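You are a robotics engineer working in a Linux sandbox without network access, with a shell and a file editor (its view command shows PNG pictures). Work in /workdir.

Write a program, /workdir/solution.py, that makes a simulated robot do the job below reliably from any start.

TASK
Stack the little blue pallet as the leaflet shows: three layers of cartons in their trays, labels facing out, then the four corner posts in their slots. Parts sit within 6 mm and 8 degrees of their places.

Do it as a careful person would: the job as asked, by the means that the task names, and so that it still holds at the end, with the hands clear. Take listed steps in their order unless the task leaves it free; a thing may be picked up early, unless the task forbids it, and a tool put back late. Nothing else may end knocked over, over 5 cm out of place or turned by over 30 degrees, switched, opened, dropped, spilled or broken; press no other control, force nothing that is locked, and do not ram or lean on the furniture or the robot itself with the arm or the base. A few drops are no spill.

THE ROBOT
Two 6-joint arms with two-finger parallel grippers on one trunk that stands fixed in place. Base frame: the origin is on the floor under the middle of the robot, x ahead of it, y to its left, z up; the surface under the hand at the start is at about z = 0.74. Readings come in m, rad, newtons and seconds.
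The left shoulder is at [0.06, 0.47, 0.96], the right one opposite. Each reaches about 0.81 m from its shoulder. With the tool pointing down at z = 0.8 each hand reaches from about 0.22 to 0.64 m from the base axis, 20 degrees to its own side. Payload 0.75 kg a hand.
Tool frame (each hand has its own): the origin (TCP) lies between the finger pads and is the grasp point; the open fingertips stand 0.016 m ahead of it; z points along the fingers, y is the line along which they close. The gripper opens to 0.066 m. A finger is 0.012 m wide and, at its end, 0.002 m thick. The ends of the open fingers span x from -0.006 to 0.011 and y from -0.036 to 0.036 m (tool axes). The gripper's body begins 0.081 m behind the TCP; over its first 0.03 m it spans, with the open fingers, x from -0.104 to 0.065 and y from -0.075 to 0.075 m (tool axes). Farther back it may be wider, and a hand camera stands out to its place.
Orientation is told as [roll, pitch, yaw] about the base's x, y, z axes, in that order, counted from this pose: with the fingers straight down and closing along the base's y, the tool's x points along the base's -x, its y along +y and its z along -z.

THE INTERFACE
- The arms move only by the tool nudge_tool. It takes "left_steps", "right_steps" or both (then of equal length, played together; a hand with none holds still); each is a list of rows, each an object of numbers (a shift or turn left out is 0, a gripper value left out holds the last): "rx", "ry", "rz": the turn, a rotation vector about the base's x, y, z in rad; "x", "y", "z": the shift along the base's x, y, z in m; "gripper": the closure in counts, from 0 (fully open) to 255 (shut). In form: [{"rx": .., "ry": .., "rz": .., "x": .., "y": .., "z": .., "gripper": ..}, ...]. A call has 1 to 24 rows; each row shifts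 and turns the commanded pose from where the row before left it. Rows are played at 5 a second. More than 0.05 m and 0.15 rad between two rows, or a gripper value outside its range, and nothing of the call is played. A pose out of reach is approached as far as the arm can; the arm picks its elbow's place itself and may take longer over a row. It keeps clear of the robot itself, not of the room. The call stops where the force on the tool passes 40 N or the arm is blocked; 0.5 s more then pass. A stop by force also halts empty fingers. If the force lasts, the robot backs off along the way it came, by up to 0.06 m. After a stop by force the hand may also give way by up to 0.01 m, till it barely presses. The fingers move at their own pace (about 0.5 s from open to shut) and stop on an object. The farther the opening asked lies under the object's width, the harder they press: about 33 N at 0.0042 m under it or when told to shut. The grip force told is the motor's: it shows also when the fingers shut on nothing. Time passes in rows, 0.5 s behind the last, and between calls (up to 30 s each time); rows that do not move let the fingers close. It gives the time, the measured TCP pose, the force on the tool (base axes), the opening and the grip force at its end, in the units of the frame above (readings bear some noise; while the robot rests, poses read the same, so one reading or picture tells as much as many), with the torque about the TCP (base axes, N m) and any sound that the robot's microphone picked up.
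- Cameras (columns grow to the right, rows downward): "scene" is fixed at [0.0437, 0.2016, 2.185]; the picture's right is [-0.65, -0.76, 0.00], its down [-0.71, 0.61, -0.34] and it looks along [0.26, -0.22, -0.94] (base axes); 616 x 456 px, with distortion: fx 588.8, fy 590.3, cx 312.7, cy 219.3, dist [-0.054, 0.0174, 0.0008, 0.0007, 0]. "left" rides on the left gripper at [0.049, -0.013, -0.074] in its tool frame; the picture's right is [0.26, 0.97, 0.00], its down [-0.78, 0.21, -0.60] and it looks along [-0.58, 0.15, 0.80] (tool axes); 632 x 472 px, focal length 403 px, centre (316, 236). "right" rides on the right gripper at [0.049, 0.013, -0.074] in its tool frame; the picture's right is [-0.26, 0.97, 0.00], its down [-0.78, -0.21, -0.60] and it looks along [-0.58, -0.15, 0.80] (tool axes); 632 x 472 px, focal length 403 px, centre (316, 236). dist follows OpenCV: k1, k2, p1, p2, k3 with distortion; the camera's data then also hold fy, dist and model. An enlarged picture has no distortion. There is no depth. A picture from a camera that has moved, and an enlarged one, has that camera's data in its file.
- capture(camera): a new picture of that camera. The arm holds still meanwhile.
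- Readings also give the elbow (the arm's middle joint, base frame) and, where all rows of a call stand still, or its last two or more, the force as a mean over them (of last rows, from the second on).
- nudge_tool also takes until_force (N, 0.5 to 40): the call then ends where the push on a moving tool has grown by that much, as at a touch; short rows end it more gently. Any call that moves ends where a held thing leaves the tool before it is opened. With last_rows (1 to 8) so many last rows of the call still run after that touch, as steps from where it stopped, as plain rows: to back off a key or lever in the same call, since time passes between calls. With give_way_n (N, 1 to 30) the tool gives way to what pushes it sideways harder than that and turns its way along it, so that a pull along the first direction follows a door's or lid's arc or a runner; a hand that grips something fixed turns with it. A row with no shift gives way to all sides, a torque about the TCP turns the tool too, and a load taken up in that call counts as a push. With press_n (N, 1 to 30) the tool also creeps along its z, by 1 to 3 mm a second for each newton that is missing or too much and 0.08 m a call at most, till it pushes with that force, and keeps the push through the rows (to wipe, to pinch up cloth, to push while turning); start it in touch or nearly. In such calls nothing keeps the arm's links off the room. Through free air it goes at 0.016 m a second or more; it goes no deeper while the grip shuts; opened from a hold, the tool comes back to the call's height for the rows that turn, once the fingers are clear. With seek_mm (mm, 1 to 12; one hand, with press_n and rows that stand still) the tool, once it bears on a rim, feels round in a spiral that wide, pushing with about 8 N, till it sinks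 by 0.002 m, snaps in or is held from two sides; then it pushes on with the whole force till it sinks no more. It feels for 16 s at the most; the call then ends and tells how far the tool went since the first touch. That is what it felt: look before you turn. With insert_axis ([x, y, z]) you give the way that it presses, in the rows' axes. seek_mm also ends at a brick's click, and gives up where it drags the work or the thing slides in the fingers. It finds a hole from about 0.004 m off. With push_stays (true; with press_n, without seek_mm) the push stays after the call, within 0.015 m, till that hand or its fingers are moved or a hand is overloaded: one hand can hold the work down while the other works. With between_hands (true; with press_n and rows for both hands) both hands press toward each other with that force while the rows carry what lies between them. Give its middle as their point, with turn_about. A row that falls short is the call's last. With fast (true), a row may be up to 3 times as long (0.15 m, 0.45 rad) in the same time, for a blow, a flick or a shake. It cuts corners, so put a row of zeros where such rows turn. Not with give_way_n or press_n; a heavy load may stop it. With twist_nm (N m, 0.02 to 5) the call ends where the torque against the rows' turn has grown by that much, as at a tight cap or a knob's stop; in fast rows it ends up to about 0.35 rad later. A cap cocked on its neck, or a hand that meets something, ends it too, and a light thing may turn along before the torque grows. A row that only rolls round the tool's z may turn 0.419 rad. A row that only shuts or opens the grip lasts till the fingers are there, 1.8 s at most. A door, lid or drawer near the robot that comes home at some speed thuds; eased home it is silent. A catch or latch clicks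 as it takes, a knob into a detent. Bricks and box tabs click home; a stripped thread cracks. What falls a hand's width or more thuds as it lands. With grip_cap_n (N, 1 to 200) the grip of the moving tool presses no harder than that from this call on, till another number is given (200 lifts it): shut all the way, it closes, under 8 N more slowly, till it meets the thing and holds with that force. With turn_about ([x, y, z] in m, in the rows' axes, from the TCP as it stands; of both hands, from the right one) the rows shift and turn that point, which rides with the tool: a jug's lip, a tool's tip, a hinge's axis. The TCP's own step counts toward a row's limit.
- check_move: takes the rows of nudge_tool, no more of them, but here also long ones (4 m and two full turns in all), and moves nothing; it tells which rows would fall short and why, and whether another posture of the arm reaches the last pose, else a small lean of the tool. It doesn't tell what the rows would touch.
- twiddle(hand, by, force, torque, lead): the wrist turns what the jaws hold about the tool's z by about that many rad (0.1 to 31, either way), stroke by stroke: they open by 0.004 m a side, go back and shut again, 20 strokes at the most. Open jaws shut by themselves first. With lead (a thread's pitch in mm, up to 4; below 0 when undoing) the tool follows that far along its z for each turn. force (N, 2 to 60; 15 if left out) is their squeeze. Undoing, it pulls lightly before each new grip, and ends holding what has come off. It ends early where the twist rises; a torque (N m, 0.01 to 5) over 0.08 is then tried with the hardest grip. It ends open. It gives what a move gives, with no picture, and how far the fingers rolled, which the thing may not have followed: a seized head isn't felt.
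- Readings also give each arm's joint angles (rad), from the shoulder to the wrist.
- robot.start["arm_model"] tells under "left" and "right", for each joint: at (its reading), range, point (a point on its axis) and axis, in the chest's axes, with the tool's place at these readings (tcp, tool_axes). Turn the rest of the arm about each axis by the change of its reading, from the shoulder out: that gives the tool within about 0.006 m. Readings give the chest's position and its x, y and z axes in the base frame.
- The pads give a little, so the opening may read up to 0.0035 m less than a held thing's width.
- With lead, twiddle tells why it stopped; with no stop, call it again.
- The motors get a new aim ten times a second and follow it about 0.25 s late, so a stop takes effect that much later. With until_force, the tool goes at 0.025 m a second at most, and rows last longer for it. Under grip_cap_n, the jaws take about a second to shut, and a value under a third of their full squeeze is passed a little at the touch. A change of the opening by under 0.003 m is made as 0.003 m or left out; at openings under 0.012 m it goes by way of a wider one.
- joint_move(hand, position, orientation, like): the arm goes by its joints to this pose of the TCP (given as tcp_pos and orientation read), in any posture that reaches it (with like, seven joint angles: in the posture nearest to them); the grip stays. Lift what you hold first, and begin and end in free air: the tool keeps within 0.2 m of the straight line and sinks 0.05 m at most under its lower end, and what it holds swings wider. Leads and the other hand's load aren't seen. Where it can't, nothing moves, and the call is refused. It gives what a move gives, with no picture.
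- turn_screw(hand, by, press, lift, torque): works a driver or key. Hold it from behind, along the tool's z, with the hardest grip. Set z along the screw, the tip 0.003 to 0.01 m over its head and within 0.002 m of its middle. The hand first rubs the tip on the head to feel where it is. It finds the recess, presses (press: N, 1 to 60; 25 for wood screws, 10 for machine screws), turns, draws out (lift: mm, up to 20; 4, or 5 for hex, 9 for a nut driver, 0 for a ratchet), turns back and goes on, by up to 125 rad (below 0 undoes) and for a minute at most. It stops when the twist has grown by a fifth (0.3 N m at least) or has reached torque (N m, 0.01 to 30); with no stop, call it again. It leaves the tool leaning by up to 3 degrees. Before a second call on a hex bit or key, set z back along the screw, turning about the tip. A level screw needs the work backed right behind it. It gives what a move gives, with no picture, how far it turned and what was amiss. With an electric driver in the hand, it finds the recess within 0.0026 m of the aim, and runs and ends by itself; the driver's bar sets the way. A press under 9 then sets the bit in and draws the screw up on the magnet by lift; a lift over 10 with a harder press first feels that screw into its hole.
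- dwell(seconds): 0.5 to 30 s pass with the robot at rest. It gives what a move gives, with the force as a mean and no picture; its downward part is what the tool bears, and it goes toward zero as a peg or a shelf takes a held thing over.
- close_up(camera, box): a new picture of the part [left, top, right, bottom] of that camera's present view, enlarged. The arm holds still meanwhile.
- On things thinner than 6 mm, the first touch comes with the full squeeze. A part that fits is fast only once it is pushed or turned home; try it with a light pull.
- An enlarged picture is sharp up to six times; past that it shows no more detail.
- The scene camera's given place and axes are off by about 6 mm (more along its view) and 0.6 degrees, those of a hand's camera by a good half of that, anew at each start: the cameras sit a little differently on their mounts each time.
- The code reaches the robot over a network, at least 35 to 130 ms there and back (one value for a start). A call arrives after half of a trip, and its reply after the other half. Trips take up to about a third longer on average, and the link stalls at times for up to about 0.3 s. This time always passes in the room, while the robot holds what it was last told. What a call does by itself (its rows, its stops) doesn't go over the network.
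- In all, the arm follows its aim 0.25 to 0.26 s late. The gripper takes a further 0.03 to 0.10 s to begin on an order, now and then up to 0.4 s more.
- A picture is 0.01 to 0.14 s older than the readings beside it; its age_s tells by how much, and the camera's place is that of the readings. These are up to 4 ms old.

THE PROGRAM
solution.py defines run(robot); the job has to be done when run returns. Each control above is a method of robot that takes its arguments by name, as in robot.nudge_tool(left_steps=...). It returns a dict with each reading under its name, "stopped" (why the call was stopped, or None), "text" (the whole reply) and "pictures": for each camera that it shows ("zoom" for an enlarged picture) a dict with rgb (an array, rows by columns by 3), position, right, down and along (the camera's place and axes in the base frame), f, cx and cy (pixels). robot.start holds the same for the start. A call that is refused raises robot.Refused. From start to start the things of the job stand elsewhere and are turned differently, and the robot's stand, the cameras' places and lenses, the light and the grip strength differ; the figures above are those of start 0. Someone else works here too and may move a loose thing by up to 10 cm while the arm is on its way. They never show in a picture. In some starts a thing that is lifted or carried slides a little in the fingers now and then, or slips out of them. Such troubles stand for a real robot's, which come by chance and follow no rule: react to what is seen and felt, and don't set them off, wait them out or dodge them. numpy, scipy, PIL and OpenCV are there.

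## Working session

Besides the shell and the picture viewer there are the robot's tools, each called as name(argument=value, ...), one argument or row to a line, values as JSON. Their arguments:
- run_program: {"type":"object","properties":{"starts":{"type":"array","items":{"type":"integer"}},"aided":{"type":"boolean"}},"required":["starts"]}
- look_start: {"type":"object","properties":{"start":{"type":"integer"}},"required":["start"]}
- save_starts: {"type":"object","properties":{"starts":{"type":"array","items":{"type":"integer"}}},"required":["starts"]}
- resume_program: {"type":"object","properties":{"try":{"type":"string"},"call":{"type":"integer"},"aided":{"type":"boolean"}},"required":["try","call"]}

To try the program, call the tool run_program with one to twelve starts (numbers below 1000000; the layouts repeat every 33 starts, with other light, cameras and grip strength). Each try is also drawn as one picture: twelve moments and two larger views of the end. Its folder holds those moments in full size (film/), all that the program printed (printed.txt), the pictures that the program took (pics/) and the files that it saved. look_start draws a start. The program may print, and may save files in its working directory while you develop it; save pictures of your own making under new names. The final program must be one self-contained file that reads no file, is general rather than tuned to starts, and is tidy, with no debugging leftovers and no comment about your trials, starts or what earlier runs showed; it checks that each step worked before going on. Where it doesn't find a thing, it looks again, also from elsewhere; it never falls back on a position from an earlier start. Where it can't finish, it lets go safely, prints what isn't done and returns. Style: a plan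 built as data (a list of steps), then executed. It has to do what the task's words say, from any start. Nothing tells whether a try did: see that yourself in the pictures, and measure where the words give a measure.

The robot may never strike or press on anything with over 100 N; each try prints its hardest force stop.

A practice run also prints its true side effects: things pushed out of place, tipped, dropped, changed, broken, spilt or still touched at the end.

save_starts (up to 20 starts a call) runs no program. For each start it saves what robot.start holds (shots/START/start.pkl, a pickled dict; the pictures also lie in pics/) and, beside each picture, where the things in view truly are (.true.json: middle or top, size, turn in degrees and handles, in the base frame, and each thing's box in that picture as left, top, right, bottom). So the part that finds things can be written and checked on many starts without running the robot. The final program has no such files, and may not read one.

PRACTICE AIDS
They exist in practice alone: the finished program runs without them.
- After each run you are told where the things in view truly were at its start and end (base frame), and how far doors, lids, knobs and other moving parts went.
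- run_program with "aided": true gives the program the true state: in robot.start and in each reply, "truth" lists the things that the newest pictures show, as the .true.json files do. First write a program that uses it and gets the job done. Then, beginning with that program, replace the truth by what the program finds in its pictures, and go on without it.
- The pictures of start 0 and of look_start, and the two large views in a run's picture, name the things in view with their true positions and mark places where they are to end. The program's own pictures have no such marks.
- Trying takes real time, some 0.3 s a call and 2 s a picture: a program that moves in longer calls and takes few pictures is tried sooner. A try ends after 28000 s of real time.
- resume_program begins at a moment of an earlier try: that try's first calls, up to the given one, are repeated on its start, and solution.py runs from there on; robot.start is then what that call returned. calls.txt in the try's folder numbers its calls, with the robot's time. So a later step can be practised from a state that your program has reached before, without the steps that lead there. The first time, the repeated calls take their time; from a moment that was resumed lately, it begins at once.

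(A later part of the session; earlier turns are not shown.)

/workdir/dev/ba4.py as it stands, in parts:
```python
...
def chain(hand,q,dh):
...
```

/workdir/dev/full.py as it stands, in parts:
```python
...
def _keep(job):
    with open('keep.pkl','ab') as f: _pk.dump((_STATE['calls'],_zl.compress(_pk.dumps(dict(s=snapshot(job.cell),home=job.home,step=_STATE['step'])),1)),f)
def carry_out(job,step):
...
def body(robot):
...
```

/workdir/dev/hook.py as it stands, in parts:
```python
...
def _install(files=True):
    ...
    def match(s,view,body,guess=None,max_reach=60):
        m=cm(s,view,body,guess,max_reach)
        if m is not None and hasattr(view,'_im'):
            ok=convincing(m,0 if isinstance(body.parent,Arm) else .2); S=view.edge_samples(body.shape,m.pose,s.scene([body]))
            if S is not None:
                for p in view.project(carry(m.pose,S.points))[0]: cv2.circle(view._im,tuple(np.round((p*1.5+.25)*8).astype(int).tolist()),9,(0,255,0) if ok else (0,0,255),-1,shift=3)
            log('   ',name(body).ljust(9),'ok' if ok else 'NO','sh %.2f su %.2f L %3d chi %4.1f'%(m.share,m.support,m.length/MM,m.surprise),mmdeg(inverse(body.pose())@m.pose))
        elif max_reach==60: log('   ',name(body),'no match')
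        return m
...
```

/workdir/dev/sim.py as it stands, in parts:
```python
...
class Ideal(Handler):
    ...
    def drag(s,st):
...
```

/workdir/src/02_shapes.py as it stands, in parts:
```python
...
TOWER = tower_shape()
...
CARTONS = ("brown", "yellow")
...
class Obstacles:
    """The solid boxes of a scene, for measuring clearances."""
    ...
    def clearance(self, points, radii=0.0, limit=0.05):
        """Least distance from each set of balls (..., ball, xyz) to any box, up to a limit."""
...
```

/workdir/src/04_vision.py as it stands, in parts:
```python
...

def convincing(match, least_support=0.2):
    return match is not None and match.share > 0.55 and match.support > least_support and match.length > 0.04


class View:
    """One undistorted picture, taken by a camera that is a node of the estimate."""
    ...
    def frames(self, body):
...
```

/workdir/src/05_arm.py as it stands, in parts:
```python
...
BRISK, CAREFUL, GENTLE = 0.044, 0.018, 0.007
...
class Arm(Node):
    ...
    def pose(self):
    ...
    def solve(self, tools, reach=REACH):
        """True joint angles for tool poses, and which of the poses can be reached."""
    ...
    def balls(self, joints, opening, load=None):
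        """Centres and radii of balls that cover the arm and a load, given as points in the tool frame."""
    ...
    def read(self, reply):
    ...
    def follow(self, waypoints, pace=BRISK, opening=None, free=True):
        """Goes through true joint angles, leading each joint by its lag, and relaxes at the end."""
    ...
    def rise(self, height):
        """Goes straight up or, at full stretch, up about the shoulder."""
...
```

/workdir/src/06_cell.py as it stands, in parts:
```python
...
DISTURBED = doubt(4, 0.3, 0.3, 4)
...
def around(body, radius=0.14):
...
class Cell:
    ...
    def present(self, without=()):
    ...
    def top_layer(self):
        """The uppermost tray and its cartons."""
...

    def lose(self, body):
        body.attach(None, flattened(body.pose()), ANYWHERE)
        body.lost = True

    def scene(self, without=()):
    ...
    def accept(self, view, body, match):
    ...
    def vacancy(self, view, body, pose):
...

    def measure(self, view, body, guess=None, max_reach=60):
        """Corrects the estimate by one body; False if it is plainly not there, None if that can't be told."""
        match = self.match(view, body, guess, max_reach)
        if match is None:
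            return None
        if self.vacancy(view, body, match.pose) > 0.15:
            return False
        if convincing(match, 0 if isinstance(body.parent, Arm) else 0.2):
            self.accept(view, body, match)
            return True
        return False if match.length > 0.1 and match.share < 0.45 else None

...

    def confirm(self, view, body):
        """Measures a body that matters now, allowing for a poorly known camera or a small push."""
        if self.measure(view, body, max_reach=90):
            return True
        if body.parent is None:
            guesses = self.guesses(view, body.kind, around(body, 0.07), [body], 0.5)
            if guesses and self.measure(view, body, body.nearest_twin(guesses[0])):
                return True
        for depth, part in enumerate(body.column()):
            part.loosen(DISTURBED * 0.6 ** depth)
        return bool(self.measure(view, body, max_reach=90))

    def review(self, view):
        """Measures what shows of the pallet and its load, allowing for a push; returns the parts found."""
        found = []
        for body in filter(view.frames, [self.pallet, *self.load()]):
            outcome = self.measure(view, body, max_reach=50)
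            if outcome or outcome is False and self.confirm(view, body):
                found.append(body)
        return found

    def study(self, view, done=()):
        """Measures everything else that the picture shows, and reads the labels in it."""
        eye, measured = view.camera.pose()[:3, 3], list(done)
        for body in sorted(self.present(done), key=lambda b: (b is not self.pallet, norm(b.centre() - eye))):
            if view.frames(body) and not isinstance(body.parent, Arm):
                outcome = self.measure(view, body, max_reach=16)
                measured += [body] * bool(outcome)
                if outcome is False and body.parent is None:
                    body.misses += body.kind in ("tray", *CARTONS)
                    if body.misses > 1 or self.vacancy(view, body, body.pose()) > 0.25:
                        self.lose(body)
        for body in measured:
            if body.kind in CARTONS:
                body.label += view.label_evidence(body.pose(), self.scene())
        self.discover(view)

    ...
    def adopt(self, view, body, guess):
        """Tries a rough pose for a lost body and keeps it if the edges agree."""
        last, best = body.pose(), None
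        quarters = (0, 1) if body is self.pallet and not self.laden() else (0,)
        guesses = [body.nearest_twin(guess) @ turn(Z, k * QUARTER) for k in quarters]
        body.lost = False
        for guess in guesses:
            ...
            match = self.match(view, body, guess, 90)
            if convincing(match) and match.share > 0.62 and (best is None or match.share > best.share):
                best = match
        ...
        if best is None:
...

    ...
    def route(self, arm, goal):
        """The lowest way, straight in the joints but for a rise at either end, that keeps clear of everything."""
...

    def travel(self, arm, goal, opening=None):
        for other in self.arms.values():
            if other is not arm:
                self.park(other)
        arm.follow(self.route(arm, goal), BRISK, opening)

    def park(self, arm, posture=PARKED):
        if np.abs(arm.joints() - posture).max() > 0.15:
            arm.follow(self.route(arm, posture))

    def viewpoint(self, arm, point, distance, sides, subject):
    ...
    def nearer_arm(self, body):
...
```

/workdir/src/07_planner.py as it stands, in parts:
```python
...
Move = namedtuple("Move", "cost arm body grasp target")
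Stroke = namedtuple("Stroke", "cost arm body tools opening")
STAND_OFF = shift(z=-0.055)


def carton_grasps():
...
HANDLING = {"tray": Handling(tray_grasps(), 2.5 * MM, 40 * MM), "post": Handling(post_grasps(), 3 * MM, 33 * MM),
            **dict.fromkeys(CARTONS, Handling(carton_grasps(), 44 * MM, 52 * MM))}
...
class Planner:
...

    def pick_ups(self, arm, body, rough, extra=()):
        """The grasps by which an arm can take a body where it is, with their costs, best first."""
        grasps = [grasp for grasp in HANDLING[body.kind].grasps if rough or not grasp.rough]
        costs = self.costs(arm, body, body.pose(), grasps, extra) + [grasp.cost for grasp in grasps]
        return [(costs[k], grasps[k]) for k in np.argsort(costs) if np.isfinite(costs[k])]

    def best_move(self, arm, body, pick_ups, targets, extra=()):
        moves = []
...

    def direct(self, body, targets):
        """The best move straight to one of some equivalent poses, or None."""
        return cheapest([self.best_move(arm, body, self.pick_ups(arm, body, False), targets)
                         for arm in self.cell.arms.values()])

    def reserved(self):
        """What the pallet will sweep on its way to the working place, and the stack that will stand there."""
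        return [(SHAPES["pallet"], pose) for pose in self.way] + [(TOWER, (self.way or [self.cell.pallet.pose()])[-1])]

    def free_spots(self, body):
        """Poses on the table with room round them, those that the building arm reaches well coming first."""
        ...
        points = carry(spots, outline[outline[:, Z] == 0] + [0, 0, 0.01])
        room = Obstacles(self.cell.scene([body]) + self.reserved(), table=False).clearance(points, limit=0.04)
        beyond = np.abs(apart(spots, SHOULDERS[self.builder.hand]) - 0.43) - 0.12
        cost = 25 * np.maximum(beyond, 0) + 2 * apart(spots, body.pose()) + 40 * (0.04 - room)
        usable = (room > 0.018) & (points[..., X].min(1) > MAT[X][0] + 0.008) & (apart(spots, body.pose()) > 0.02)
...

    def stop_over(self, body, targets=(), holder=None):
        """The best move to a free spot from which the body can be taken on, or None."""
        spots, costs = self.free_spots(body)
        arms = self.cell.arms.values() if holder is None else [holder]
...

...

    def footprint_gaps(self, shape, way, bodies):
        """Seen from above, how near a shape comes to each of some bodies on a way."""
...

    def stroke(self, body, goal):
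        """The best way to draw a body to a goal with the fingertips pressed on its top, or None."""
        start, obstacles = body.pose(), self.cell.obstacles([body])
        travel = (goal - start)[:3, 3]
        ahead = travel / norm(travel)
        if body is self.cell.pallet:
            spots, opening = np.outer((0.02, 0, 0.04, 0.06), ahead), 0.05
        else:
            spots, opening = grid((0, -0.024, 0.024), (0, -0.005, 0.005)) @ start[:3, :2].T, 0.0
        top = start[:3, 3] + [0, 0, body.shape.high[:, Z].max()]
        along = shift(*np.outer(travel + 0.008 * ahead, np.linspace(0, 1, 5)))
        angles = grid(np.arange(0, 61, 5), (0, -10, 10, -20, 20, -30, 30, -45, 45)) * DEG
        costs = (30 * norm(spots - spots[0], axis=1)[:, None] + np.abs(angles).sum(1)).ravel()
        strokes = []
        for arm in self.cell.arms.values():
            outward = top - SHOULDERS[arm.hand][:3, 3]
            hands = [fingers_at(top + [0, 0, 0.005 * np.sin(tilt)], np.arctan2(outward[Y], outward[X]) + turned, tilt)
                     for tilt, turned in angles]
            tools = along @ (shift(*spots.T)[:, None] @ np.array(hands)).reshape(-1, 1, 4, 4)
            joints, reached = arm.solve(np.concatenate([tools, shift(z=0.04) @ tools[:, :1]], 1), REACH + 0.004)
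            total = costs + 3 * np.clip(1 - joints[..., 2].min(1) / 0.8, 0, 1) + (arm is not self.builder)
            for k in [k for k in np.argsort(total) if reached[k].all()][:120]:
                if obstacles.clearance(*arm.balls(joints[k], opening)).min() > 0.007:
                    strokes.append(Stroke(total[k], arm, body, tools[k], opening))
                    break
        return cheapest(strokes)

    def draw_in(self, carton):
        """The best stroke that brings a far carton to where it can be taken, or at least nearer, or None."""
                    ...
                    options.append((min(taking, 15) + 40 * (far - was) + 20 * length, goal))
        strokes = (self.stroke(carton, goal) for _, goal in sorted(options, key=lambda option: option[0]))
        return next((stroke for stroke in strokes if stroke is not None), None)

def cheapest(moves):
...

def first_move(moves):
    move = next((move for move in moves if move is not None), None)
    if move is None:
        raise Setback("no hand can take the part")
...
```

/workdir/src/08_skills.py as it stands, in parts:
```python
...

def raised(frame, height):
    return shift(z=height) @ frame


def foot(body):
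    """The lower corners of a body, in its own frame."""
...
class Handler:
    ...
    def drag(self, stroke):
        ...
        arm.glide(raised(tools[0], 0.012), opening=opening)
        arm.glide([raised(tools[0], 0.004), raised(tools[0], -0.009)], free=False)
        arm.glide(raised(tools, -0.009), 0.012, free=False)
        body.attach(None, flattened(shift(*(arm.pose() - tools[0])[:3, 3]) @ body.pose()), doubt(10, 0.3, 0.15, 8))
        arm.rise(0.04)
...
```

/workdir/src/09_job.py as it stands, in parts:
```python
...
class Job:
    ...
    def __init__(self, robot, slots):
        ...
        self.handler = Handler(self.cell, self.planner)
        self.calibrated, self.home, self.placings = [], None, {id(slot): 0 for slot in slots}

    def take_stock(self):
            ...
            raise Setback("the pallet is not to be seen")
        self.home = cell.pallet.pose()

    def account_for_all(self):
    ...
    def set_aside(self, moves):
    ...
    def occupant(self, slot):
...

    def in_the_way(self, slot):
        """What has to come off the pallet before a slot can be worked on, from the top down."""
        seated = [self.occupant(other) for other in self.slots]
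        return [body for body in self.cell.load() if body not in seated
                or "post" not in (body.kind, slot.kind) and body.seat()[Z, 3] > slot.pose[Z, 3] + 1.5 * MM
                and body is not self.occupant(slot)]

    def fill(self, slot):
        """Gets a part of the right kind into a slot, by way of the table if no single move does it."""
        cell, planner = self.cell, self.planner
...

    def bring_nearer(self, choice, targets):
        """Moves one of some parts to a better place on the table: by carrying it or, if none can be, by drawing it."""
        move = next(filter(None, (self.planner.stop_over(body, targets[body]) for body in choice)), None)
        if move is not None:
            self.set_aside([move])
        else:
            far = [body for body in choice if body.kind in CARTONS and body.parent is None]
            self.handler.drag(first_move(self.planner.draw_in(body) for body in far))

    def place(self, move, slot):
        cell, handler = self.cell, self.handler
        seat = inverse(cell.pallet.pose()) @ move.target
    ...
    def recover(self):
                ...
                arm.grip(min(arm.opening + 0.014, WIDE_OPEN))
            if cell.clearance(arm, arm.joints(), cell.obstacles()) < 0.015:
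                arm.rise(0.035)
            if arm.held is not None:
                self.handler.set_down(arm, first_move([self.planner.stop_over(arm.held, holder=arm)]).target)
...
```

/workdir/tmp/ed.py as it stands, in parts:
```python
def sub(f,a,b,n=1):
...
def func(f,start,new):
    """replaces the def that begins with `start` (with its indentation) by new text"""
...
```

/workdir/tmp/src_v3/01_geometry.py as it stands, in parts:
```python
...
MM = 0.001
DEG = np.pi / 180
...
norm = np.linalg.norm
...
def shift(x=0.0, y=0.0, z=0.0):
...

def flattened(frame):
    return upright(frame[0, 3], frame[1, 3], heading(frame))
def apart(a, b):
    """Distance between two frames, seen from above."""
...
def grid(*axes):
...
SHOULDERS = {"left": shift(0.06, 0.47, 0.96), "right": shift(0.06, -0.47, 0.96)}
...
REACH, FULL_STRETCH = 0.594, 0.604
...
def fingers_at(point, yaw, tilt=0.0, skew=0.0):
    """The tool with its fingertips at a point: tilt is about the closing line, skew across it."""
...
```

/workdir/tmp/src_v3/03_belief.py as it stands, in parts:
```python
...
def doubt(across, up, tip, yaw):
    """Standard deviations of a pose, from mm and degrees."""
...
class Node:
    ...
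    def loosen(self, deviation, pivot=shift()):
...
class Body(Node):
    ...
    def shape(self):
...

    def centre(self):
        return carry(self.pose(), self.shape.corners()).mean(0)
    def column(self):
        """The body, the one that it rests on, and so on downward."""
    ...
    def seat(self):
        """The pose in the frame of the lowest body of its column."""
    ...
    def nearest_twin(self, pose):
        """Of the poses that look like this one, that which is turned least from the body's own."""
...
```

View /workdir/tmp/t.png

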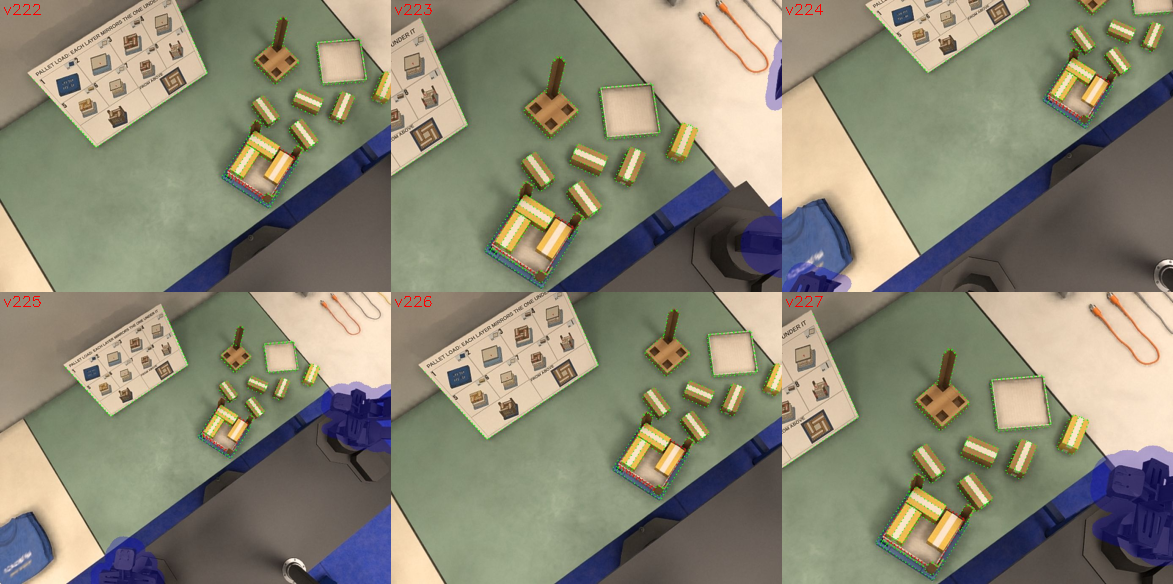

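View /workdir/runs/019_start176/film.png

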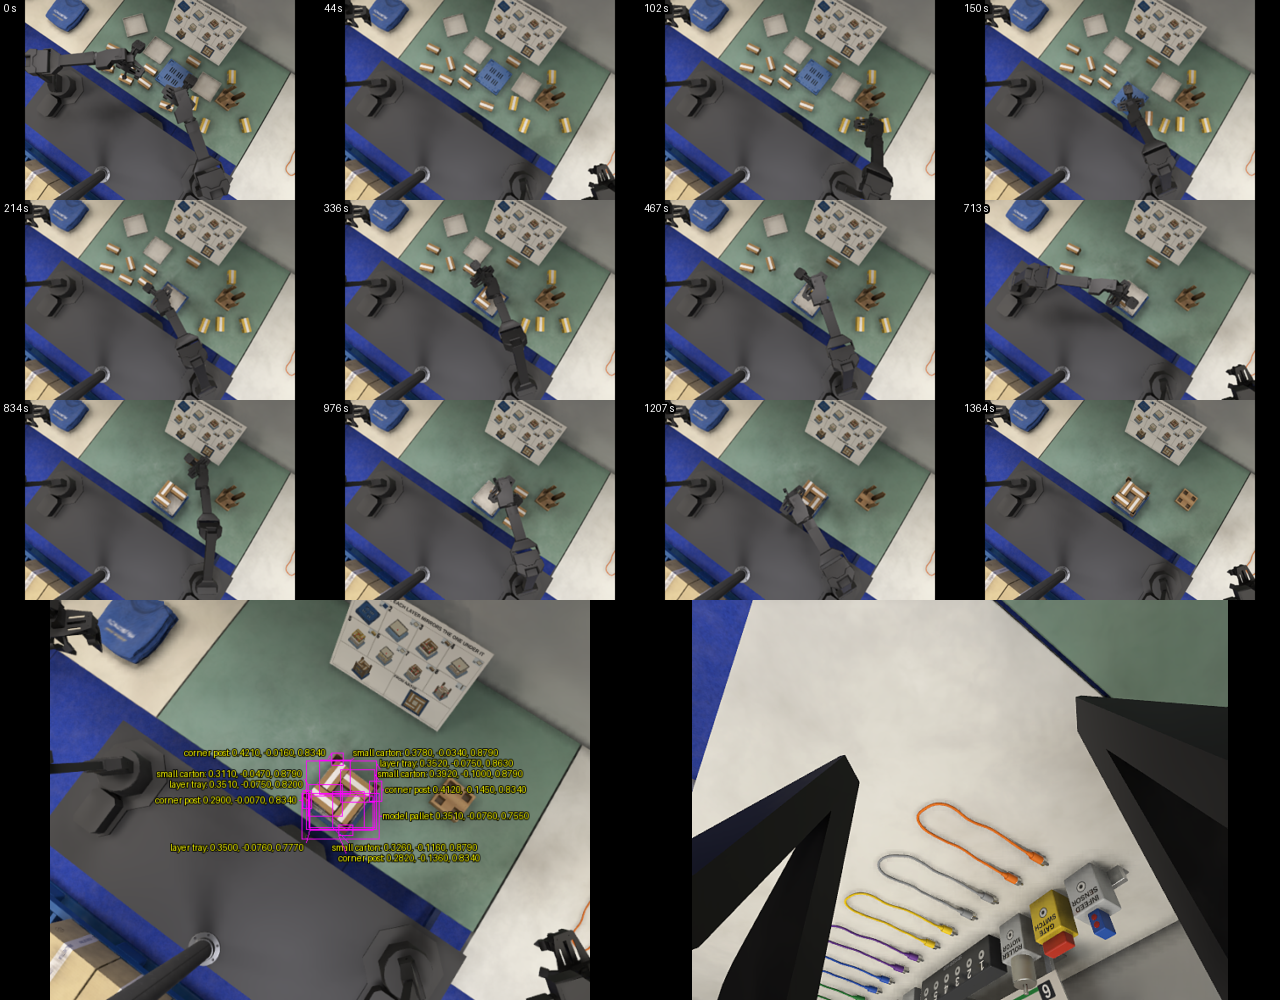

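```bash
cd /workdir && cp -r src tmp/src_v4 && cat tmp/ed.py && cat > tmp/e1.py <<'EOF'
exec(open('/workdir/tmp/ed.py').read())
sub('06','''    def lose(self, body):''','''    def buried(self, body):
        """Whether a body lies under a tray, where it moves only with the pallet."""
        return body.kind != "post" and body in self.load() and body not in self.top_layer()

    def lose(self, body):''')
func('06','    def measure(','''    def measure(self, view, body, guess=None, max_reach=60, least_share=0.55, least_length=0.04):
        """Corrects the estimate by one body; False if it is plainly not there, None if that can't be told."""
        match = self.match(view, body, guess, max_reach)
        if match is None or match.surprise > 12 and self.buried(body):
            return None
        if self.vacancy(view, body, match.pose) > 0.15:
            return False
        if match.share > least_share and match.length > least_length and (match.support > 0.2 or body.in_hand()):
            self.accept(view, body, match)
            return True
        return False if match.length > 0.1 and match.share < 0.45 else None
''')
func('06','    def confirm(','''    def reconsider(self, view, body, **demands):
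        """Tries whether a body has been pushed a little. The estimate changes only if the picture bears it out."""
        covariance = self.belief.covariance.copy()
        for depth, part in enumerate(body.column()):
            if part is body or not self.buried(part):
                part.loosen(DISTURBED * 0.6 ** depth)
        if self.measure(view, body, max_reach=90, **demands):
            return True
        self.belief.covariance = covariance
        return False

    def confirm(self, view, body):
        """Measures a body that matters now, allowing for a poorly known camera or a small push."""
        if self.measure(view, body, max_reach=90):
            return True
        if body.parent is None:
            guesses = self.guesses(view, body.kind, around(body, 0.07), [body], 0.5)
            if guesses and self.measure(view, body, body.nearest_twin(guesses[0])):
                return True
        return self.reconsider(view, body)
''')
sub('06','''            if outcome or outcome is False and self.confirm(view, body):
                found.append(body)''','''            if outcome is False:
                outcome = self.reconsider(view, body, least_share=0.72, least_length=0.3 if self.buried(body) else 0.1)
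            found += [body] * bool(outcome)''')
sub('06','''if convincing(match) and match.share > 0.62 and (best is None or match.share > best.share):''','''if match and match.support > 0.2 and match.length > 0.04 and match.share > (best.share if best else 0.62):''')
sub('04','''def convincing(match, least_support=0.2):
    return match is not None and match.share > 0.55 and match.support > least_support and match.length > 0.04


''','')
sub('03','''    def centre(self):''','''    def in_hand(self):
        return self.parent is not None and not isinstance(self.parent, Body)

    def centre(self):''')
sub('06','if view.frames(body) and not isinstance(body.parent, Arm):','if view.frames(body) and not body.in_hand():')
sub('06','''    def travel(self, arm, goal, opening=None):
        for other in self.arms.values():
            if other is not arm:
                self.park(other)
''','''    def disengage(self, arm):
        """Edges away from whatever the hand or its load is close to."""
        obstacles = self.obstacles()
        if self.clearance(arm, arm.joints(), obstacles) < 0.007:
            steps = grid((0, -1, 1), (0, -1, 1), (1, 0))
            steps = 0.035 * steps[steps.any(1)] / norm(steps[steps.any(1)], axis=1, keepdims=True)
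            lines = shift(*steps.T[..., None] * np.linspace(0.1, 1, 7)) @ arm.pose()
            joints, reached = arm.solve(lines, FULL_STRETCH)
            room = np.minimum(self.clearance(arm, joints, obstacles), 0.012)
            merit = np.where(reached.all(1), room.mean(1) + 2 * room.min(1) + 0.05 * steps[:, Z], -np.inf)
            if reached.all(1).any():
                arm.follow(joints[merit.argmax()], CAREFUL)

    def travel(self, arm, goal, opening=None):
        for other in self.arms.values():
            if other is not arm:
                self.park(other)
        self.disengage(arm)
''')
sub('06','''> 0.15:
            arm.follow(self.route(arm, posture))''','''> 0.15:
            self.disengage(arm)
            arm.follow(self.route(arm, posture))''')
# planner
func('07','    def direct(','''    def direct(self, body, targets):
        """The building arm's best move straight to one of some equivalent poses, or None."""
        pick_ups, moves = self.pick_ups(self.builder, body, False), []
        for target in targets if pick_ups else []:
            costs = self.costs(self.builder, body, target, [grasp for _, grasp in pick_ups])
            costs += [cost for cost, _ in pick_ups]
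            moves.append(Move(costs.min(), self.builder, body, pick_ups[costs.argmin()][1], target))
        return cheapest(moves)
''')
func('07','    def best_move(','')
sub('07','def pick_ups(self, arm, body, rough, extra=()):','def pick_ups(self, arm, body, rough):')
sub('07','self.costs(arm, body, body.pose(), grasps, extra) + [grasp.cost','self.costs(arm, body, body.pose(), grasps) + [grasp.cost')
sub('07','def free_spots(self, body):','def free_spots(self, body, keep_clear):')
sub('07','''        room = Obstacles(self.cell.scene([body]) + self.reserved(), table=False).clearance(points, limit=0.04)''','''        taken = Obstacles(self.cell.scene([body]) + self.reserved() + list(keep_clear), table=False)
        wanted = 0.1 if body.kind == "post" else 0.04
        room = taken.clearance(points, limit=wanted)''')
sub('07','+ 40 * (0.04 - room)','+ 40 * (wanted - room)')
sub('07','def stop_over(self, body, targets=(), holder=None):','def stop_over(self, body, targets=(), holder=None, keep_clear=()):')
sub('07','self.free_spots(body)','self.free_spots(body, keep_clear)')
sub('07','''    def footprint_gaps(''','''    def make_room(self, body):
        """The best move that takes a loose neighbour out of the hand's way to a body, or None."""
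        toward = (SHOULDERS[self.cell.nearer_arm(body).hand] - body.pose())[:2, 3]
        lane = [shift(*distance * toward / norm(toward)) @ flattened(body.pose()) for distance in (0.08, 0, 0.16)]
        near = [other for other in self.cell.present([body, *self.cell.load()])
                if other.kind in HANDLING and apart(other.pose(), lane[0]) < 0.17]
        near.sort(key=lambda other: apart(other.pose(), lane[0]) - 0.5 * other.centre()[Z])
        return first(self.stop_over(other, keep_clear=[(TOWER, pose) for pose in lane]) for other in near)

    def footprint_gaps(''')
func('07','    def stroke(','''    def stroke(self, body, goal):
        """The best way to draw a body to a goal with the finger pads pressed on its top, or None."""
        start, obstacles = body.pose(), self.cell.obstacles([body])
        travel = (goal - start)[:3, 3]
        ahead = travel / norm(travel)
        if body is self.cell.pallet:
            spots, opening = np.outer((0.03, 0.01, 0.045, 0.06), ahead), 0.05
        else:
            spots, opening = grid((0, -0.015, 0.015, -0.028, 0.028), (0, -0.008, 0.008)) @ start[:3, :2].T, 0.0
        top = start[:3, 3] + [0, 0, body.shape.high[:, Z].max()]
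        along = shift(*np.outer(travel + 0.008 * ahead, np.linspace(0, 1, 5)))
        angles = grid(np.arange(0, 36, 5), (0, -10, 10, -20, 20, -30, 30, -45, 45)) * DEG
        costs = (20 * norm(spots - spots[0], axis=1)[:, None] + np.abs(angles).sum(1)).ravel()
        strokes = []
        for arm in self.cell.arms.values():
            outward = top - SHOULDERS[arm.hand][:3, 3]
            hands = [fingers_at(top + [0, 0, 0.005 * np.sin(tilt)], np.arctan2(outward[Y], outward[X]) + turned, tilt)
                     for tilt, turned in angles]
            tools = along @ (shift(*spots.T)[:, None] @ np.array(hands)).reshape(-1, 1, 4, 4)
            joints, reached = arm.solve(np.concatenate([tools, raised(tools[:, :1], 0.04)], 1))
            usable = reached.all(1) & arm.solve(raised(tools, -DRAG_PRESS))[1].all(1)
            total = costs + 3 * np.clip(1 - joints[..., 2].min(1) / 0.8, 0, 1) + (arm is not self.builder)
            for k in [k for k in np.argsort(total) if usable[k]][:120]:
                if obstacles.clearance(*arm.balls(joints[k], opening)).min() > 0.009:
                    strokes.append(Stroke(total[k], arm, body, tools[k], opening))
                    break
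        return cheapest(strokes)
''')
sub('07','''        strokes = (self.stroke(carton, goal) for _, goal in sorted(options, key=lambda option: option[0]))
        return next((stroke for stroke in strokes if stroke is not None), None)''','''        return first(self.stroke(carton, goal) for _, goal in sorted(options, key=lambda option: option[0]))''')
sub('07','''def first_move(moves):
    move = next((move for move in moves if move is not None), None)
''','''def first(options):
    return next((option for option in options if option is not None), None)


def first_move(moves):
    move = first(moves)
''')
sub('07','STAND_OFF = shift(z=-0.055)\n','STAND_OFF = shift(z=-0.055)\nDRAG_PRESS = 12 * MM\n')
sub('08','''def raised(frame, height):
    return shift(z=height) @ frame


''','')
sub('01','''def flattened(frame):''','''def raised(frame, height):
    return shift(z=height) @ frame


def flattened(frame):''')
sub('08','raised(tools[0], -0.009)]','raised(tools[0], -DRAG_PRESS)]')
sub('08','raised(tools, -0.009)','raised(tools, -DRAG_PRESS)')
sub('08','doubt(10, 0.3, 0.15, 8))','doubt(10, 0.3, 0.15, 12))')
# job
sub('09','''self.calibrated, self.home, self.placings = [], None, {id(slot): 0 for slot in slots}''','''self.calibrated, self.placings = [], {id(slot): 0 for slot in slots}''')
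sub('09','''        self.home = cell.pallet.pose()
''','')
func('09','    def in_the_way(','''    def in_the_way(self, slot):
        """What has to come off the pallet before a slot can be worked on, in that order."""
        load, seated = self.cell.load(), [self.occupant(other) for other in self.slots]
        posts = [body for body in load if body.kind == "post"]
        above = [body for body in load if "post" not in (body.kind, slot.kind) and body is not self.occupant(slot)
                 and body.seat()[Z, 3] > slot.pose[Z, 3] + 1.5 * MM]
        lifts_tray = "tray" in [slot.kind] + [body.kind for body in above]
        return posts * lifts_tray + [body for body in load if body in above or body not in seated]
''')
func('09','    def bring_nearer(','''    def bring_nearer(self, choice, targets):
        """Carries one of some parts to a better place, or else draws it nearer, or else clears the way to it."""
        planner = self.planner
        move = first(planner.stop_over(body, targets[body]) for body in choice)
        far = [body for body in choice if move is None and body.kind in CARTONS and body.parent is None]
        stroke = first(planner.draw_in(body) for body in far)
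        if stroke is not None:
            self.handler.drag(stroke)
        else:
            self.set_aside(itertools.chain([move], map(planner.make_room, choice)))
''')
sub('09','''            if cell.clearance(arm, arm.joints(), cell.obstacles()) < 0.015:
                arm.rise(0.035)
''','''            cell.disengage(arm)
''')
EOF
python tmp/e1.py && sed -i 's/home=job.home,//' dev/full.py && sed -i 's/ok=convincing(m,0 if isinstance(body.parent,Arm) else .2);/ok=m.share>.55 and m.length>.04 and (m.support>.2 or body.in_hand());/' dev/hook.py && time python dev/sim.py "[0,6,17,15]"
```

```text
def sub(f,a,b,n=1):
    f='/workdir/src/'+[x for x in __import__('os').listdir('/workdir/src') if x.startswith(f)][0]
    s=open(f).read(); assert s.count(a)>=1,(f,a); open(f,'w').write(s.replace(a,b,n))
def func(f,start,new):
    """replaces the def that begins with `start` (with its indentation) by new text"""
    import re
    f='/workdir/src/'+[x for x in __import__('os').listdir('/workdir/src') if x.startswith(f)][0]
    L=open(f).read().split('\n'); i=[k for k,l in enumerate(L) if l.startswith(start)]; assert len(i)==1,(f,start,i); i=i[0]
    ind=len(start)-len(start.lstrip()); j=i+1
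    while j<len(L) and (not L[j].strip() or len(L[j])-len(L[j].lstrip())>ind): j+=1
    while not L[j-1].strip(): j-=1
    L[i:j]=new.strip('\n').split('\n') if new else []
    if not new: del L[i]
    open(f,'w').write('\n'.join(L))
0 lost0 r0.489 ~rb10 ~rb15 > ~lt3 DRAG-r-yellow6(142mm,side1.0,tilt35) ~lt5 ~lt5 ~lb16 ~lb14 ~lb13 ~lb12 ~rp18R ~rp21R n 32 t37
6 lost0 r0.476 ~rb10 ~rb11 ~rb15 > > ~lb17 ~lt3 ~ry9R ~rp18R ~rp21R ~rp19 ~ry8R ~lt5 ~lb16 ~lb14 ~lb13 ~lb12 n 36 t40
17 lost0 r0.479 ~rt4 ~ry9 ~rb10 ~rb11 ~rb16 > ~lb12 ~lt3 ~ry6R ~lt5 ~lb17 ~lb15 ~lb14 ~lb13 ~rp21R n 34 t50
15 lost0 r0.476 ~rt4 ~rb10 ~rb11 ~rb16 > ~lt3 ~lt5 ~lb14 ~lb15 ~lb13 ~lb12 ~rp19R ~rp18R ~rp20R ~rp21R n 34 t35
real	2m41.891s
user	2m40.048s
sys	0m1.548s
```

```bash
cd /workdir && ls && wc -l src/*.py
```

```text
dev
pics
runs
shots
solution.py
src
start0
tmp
  189 src/01_geometry.py
  170 src/02_shapes.py
  107 src/03_belief.py
  259 src/04_vision.py
  179 src/05_arm.py
  357 src/06_cell.py
  260 src/07_planner.py
  247 src/08_skills.py
  216 src/09_job.py
 1984 total
```

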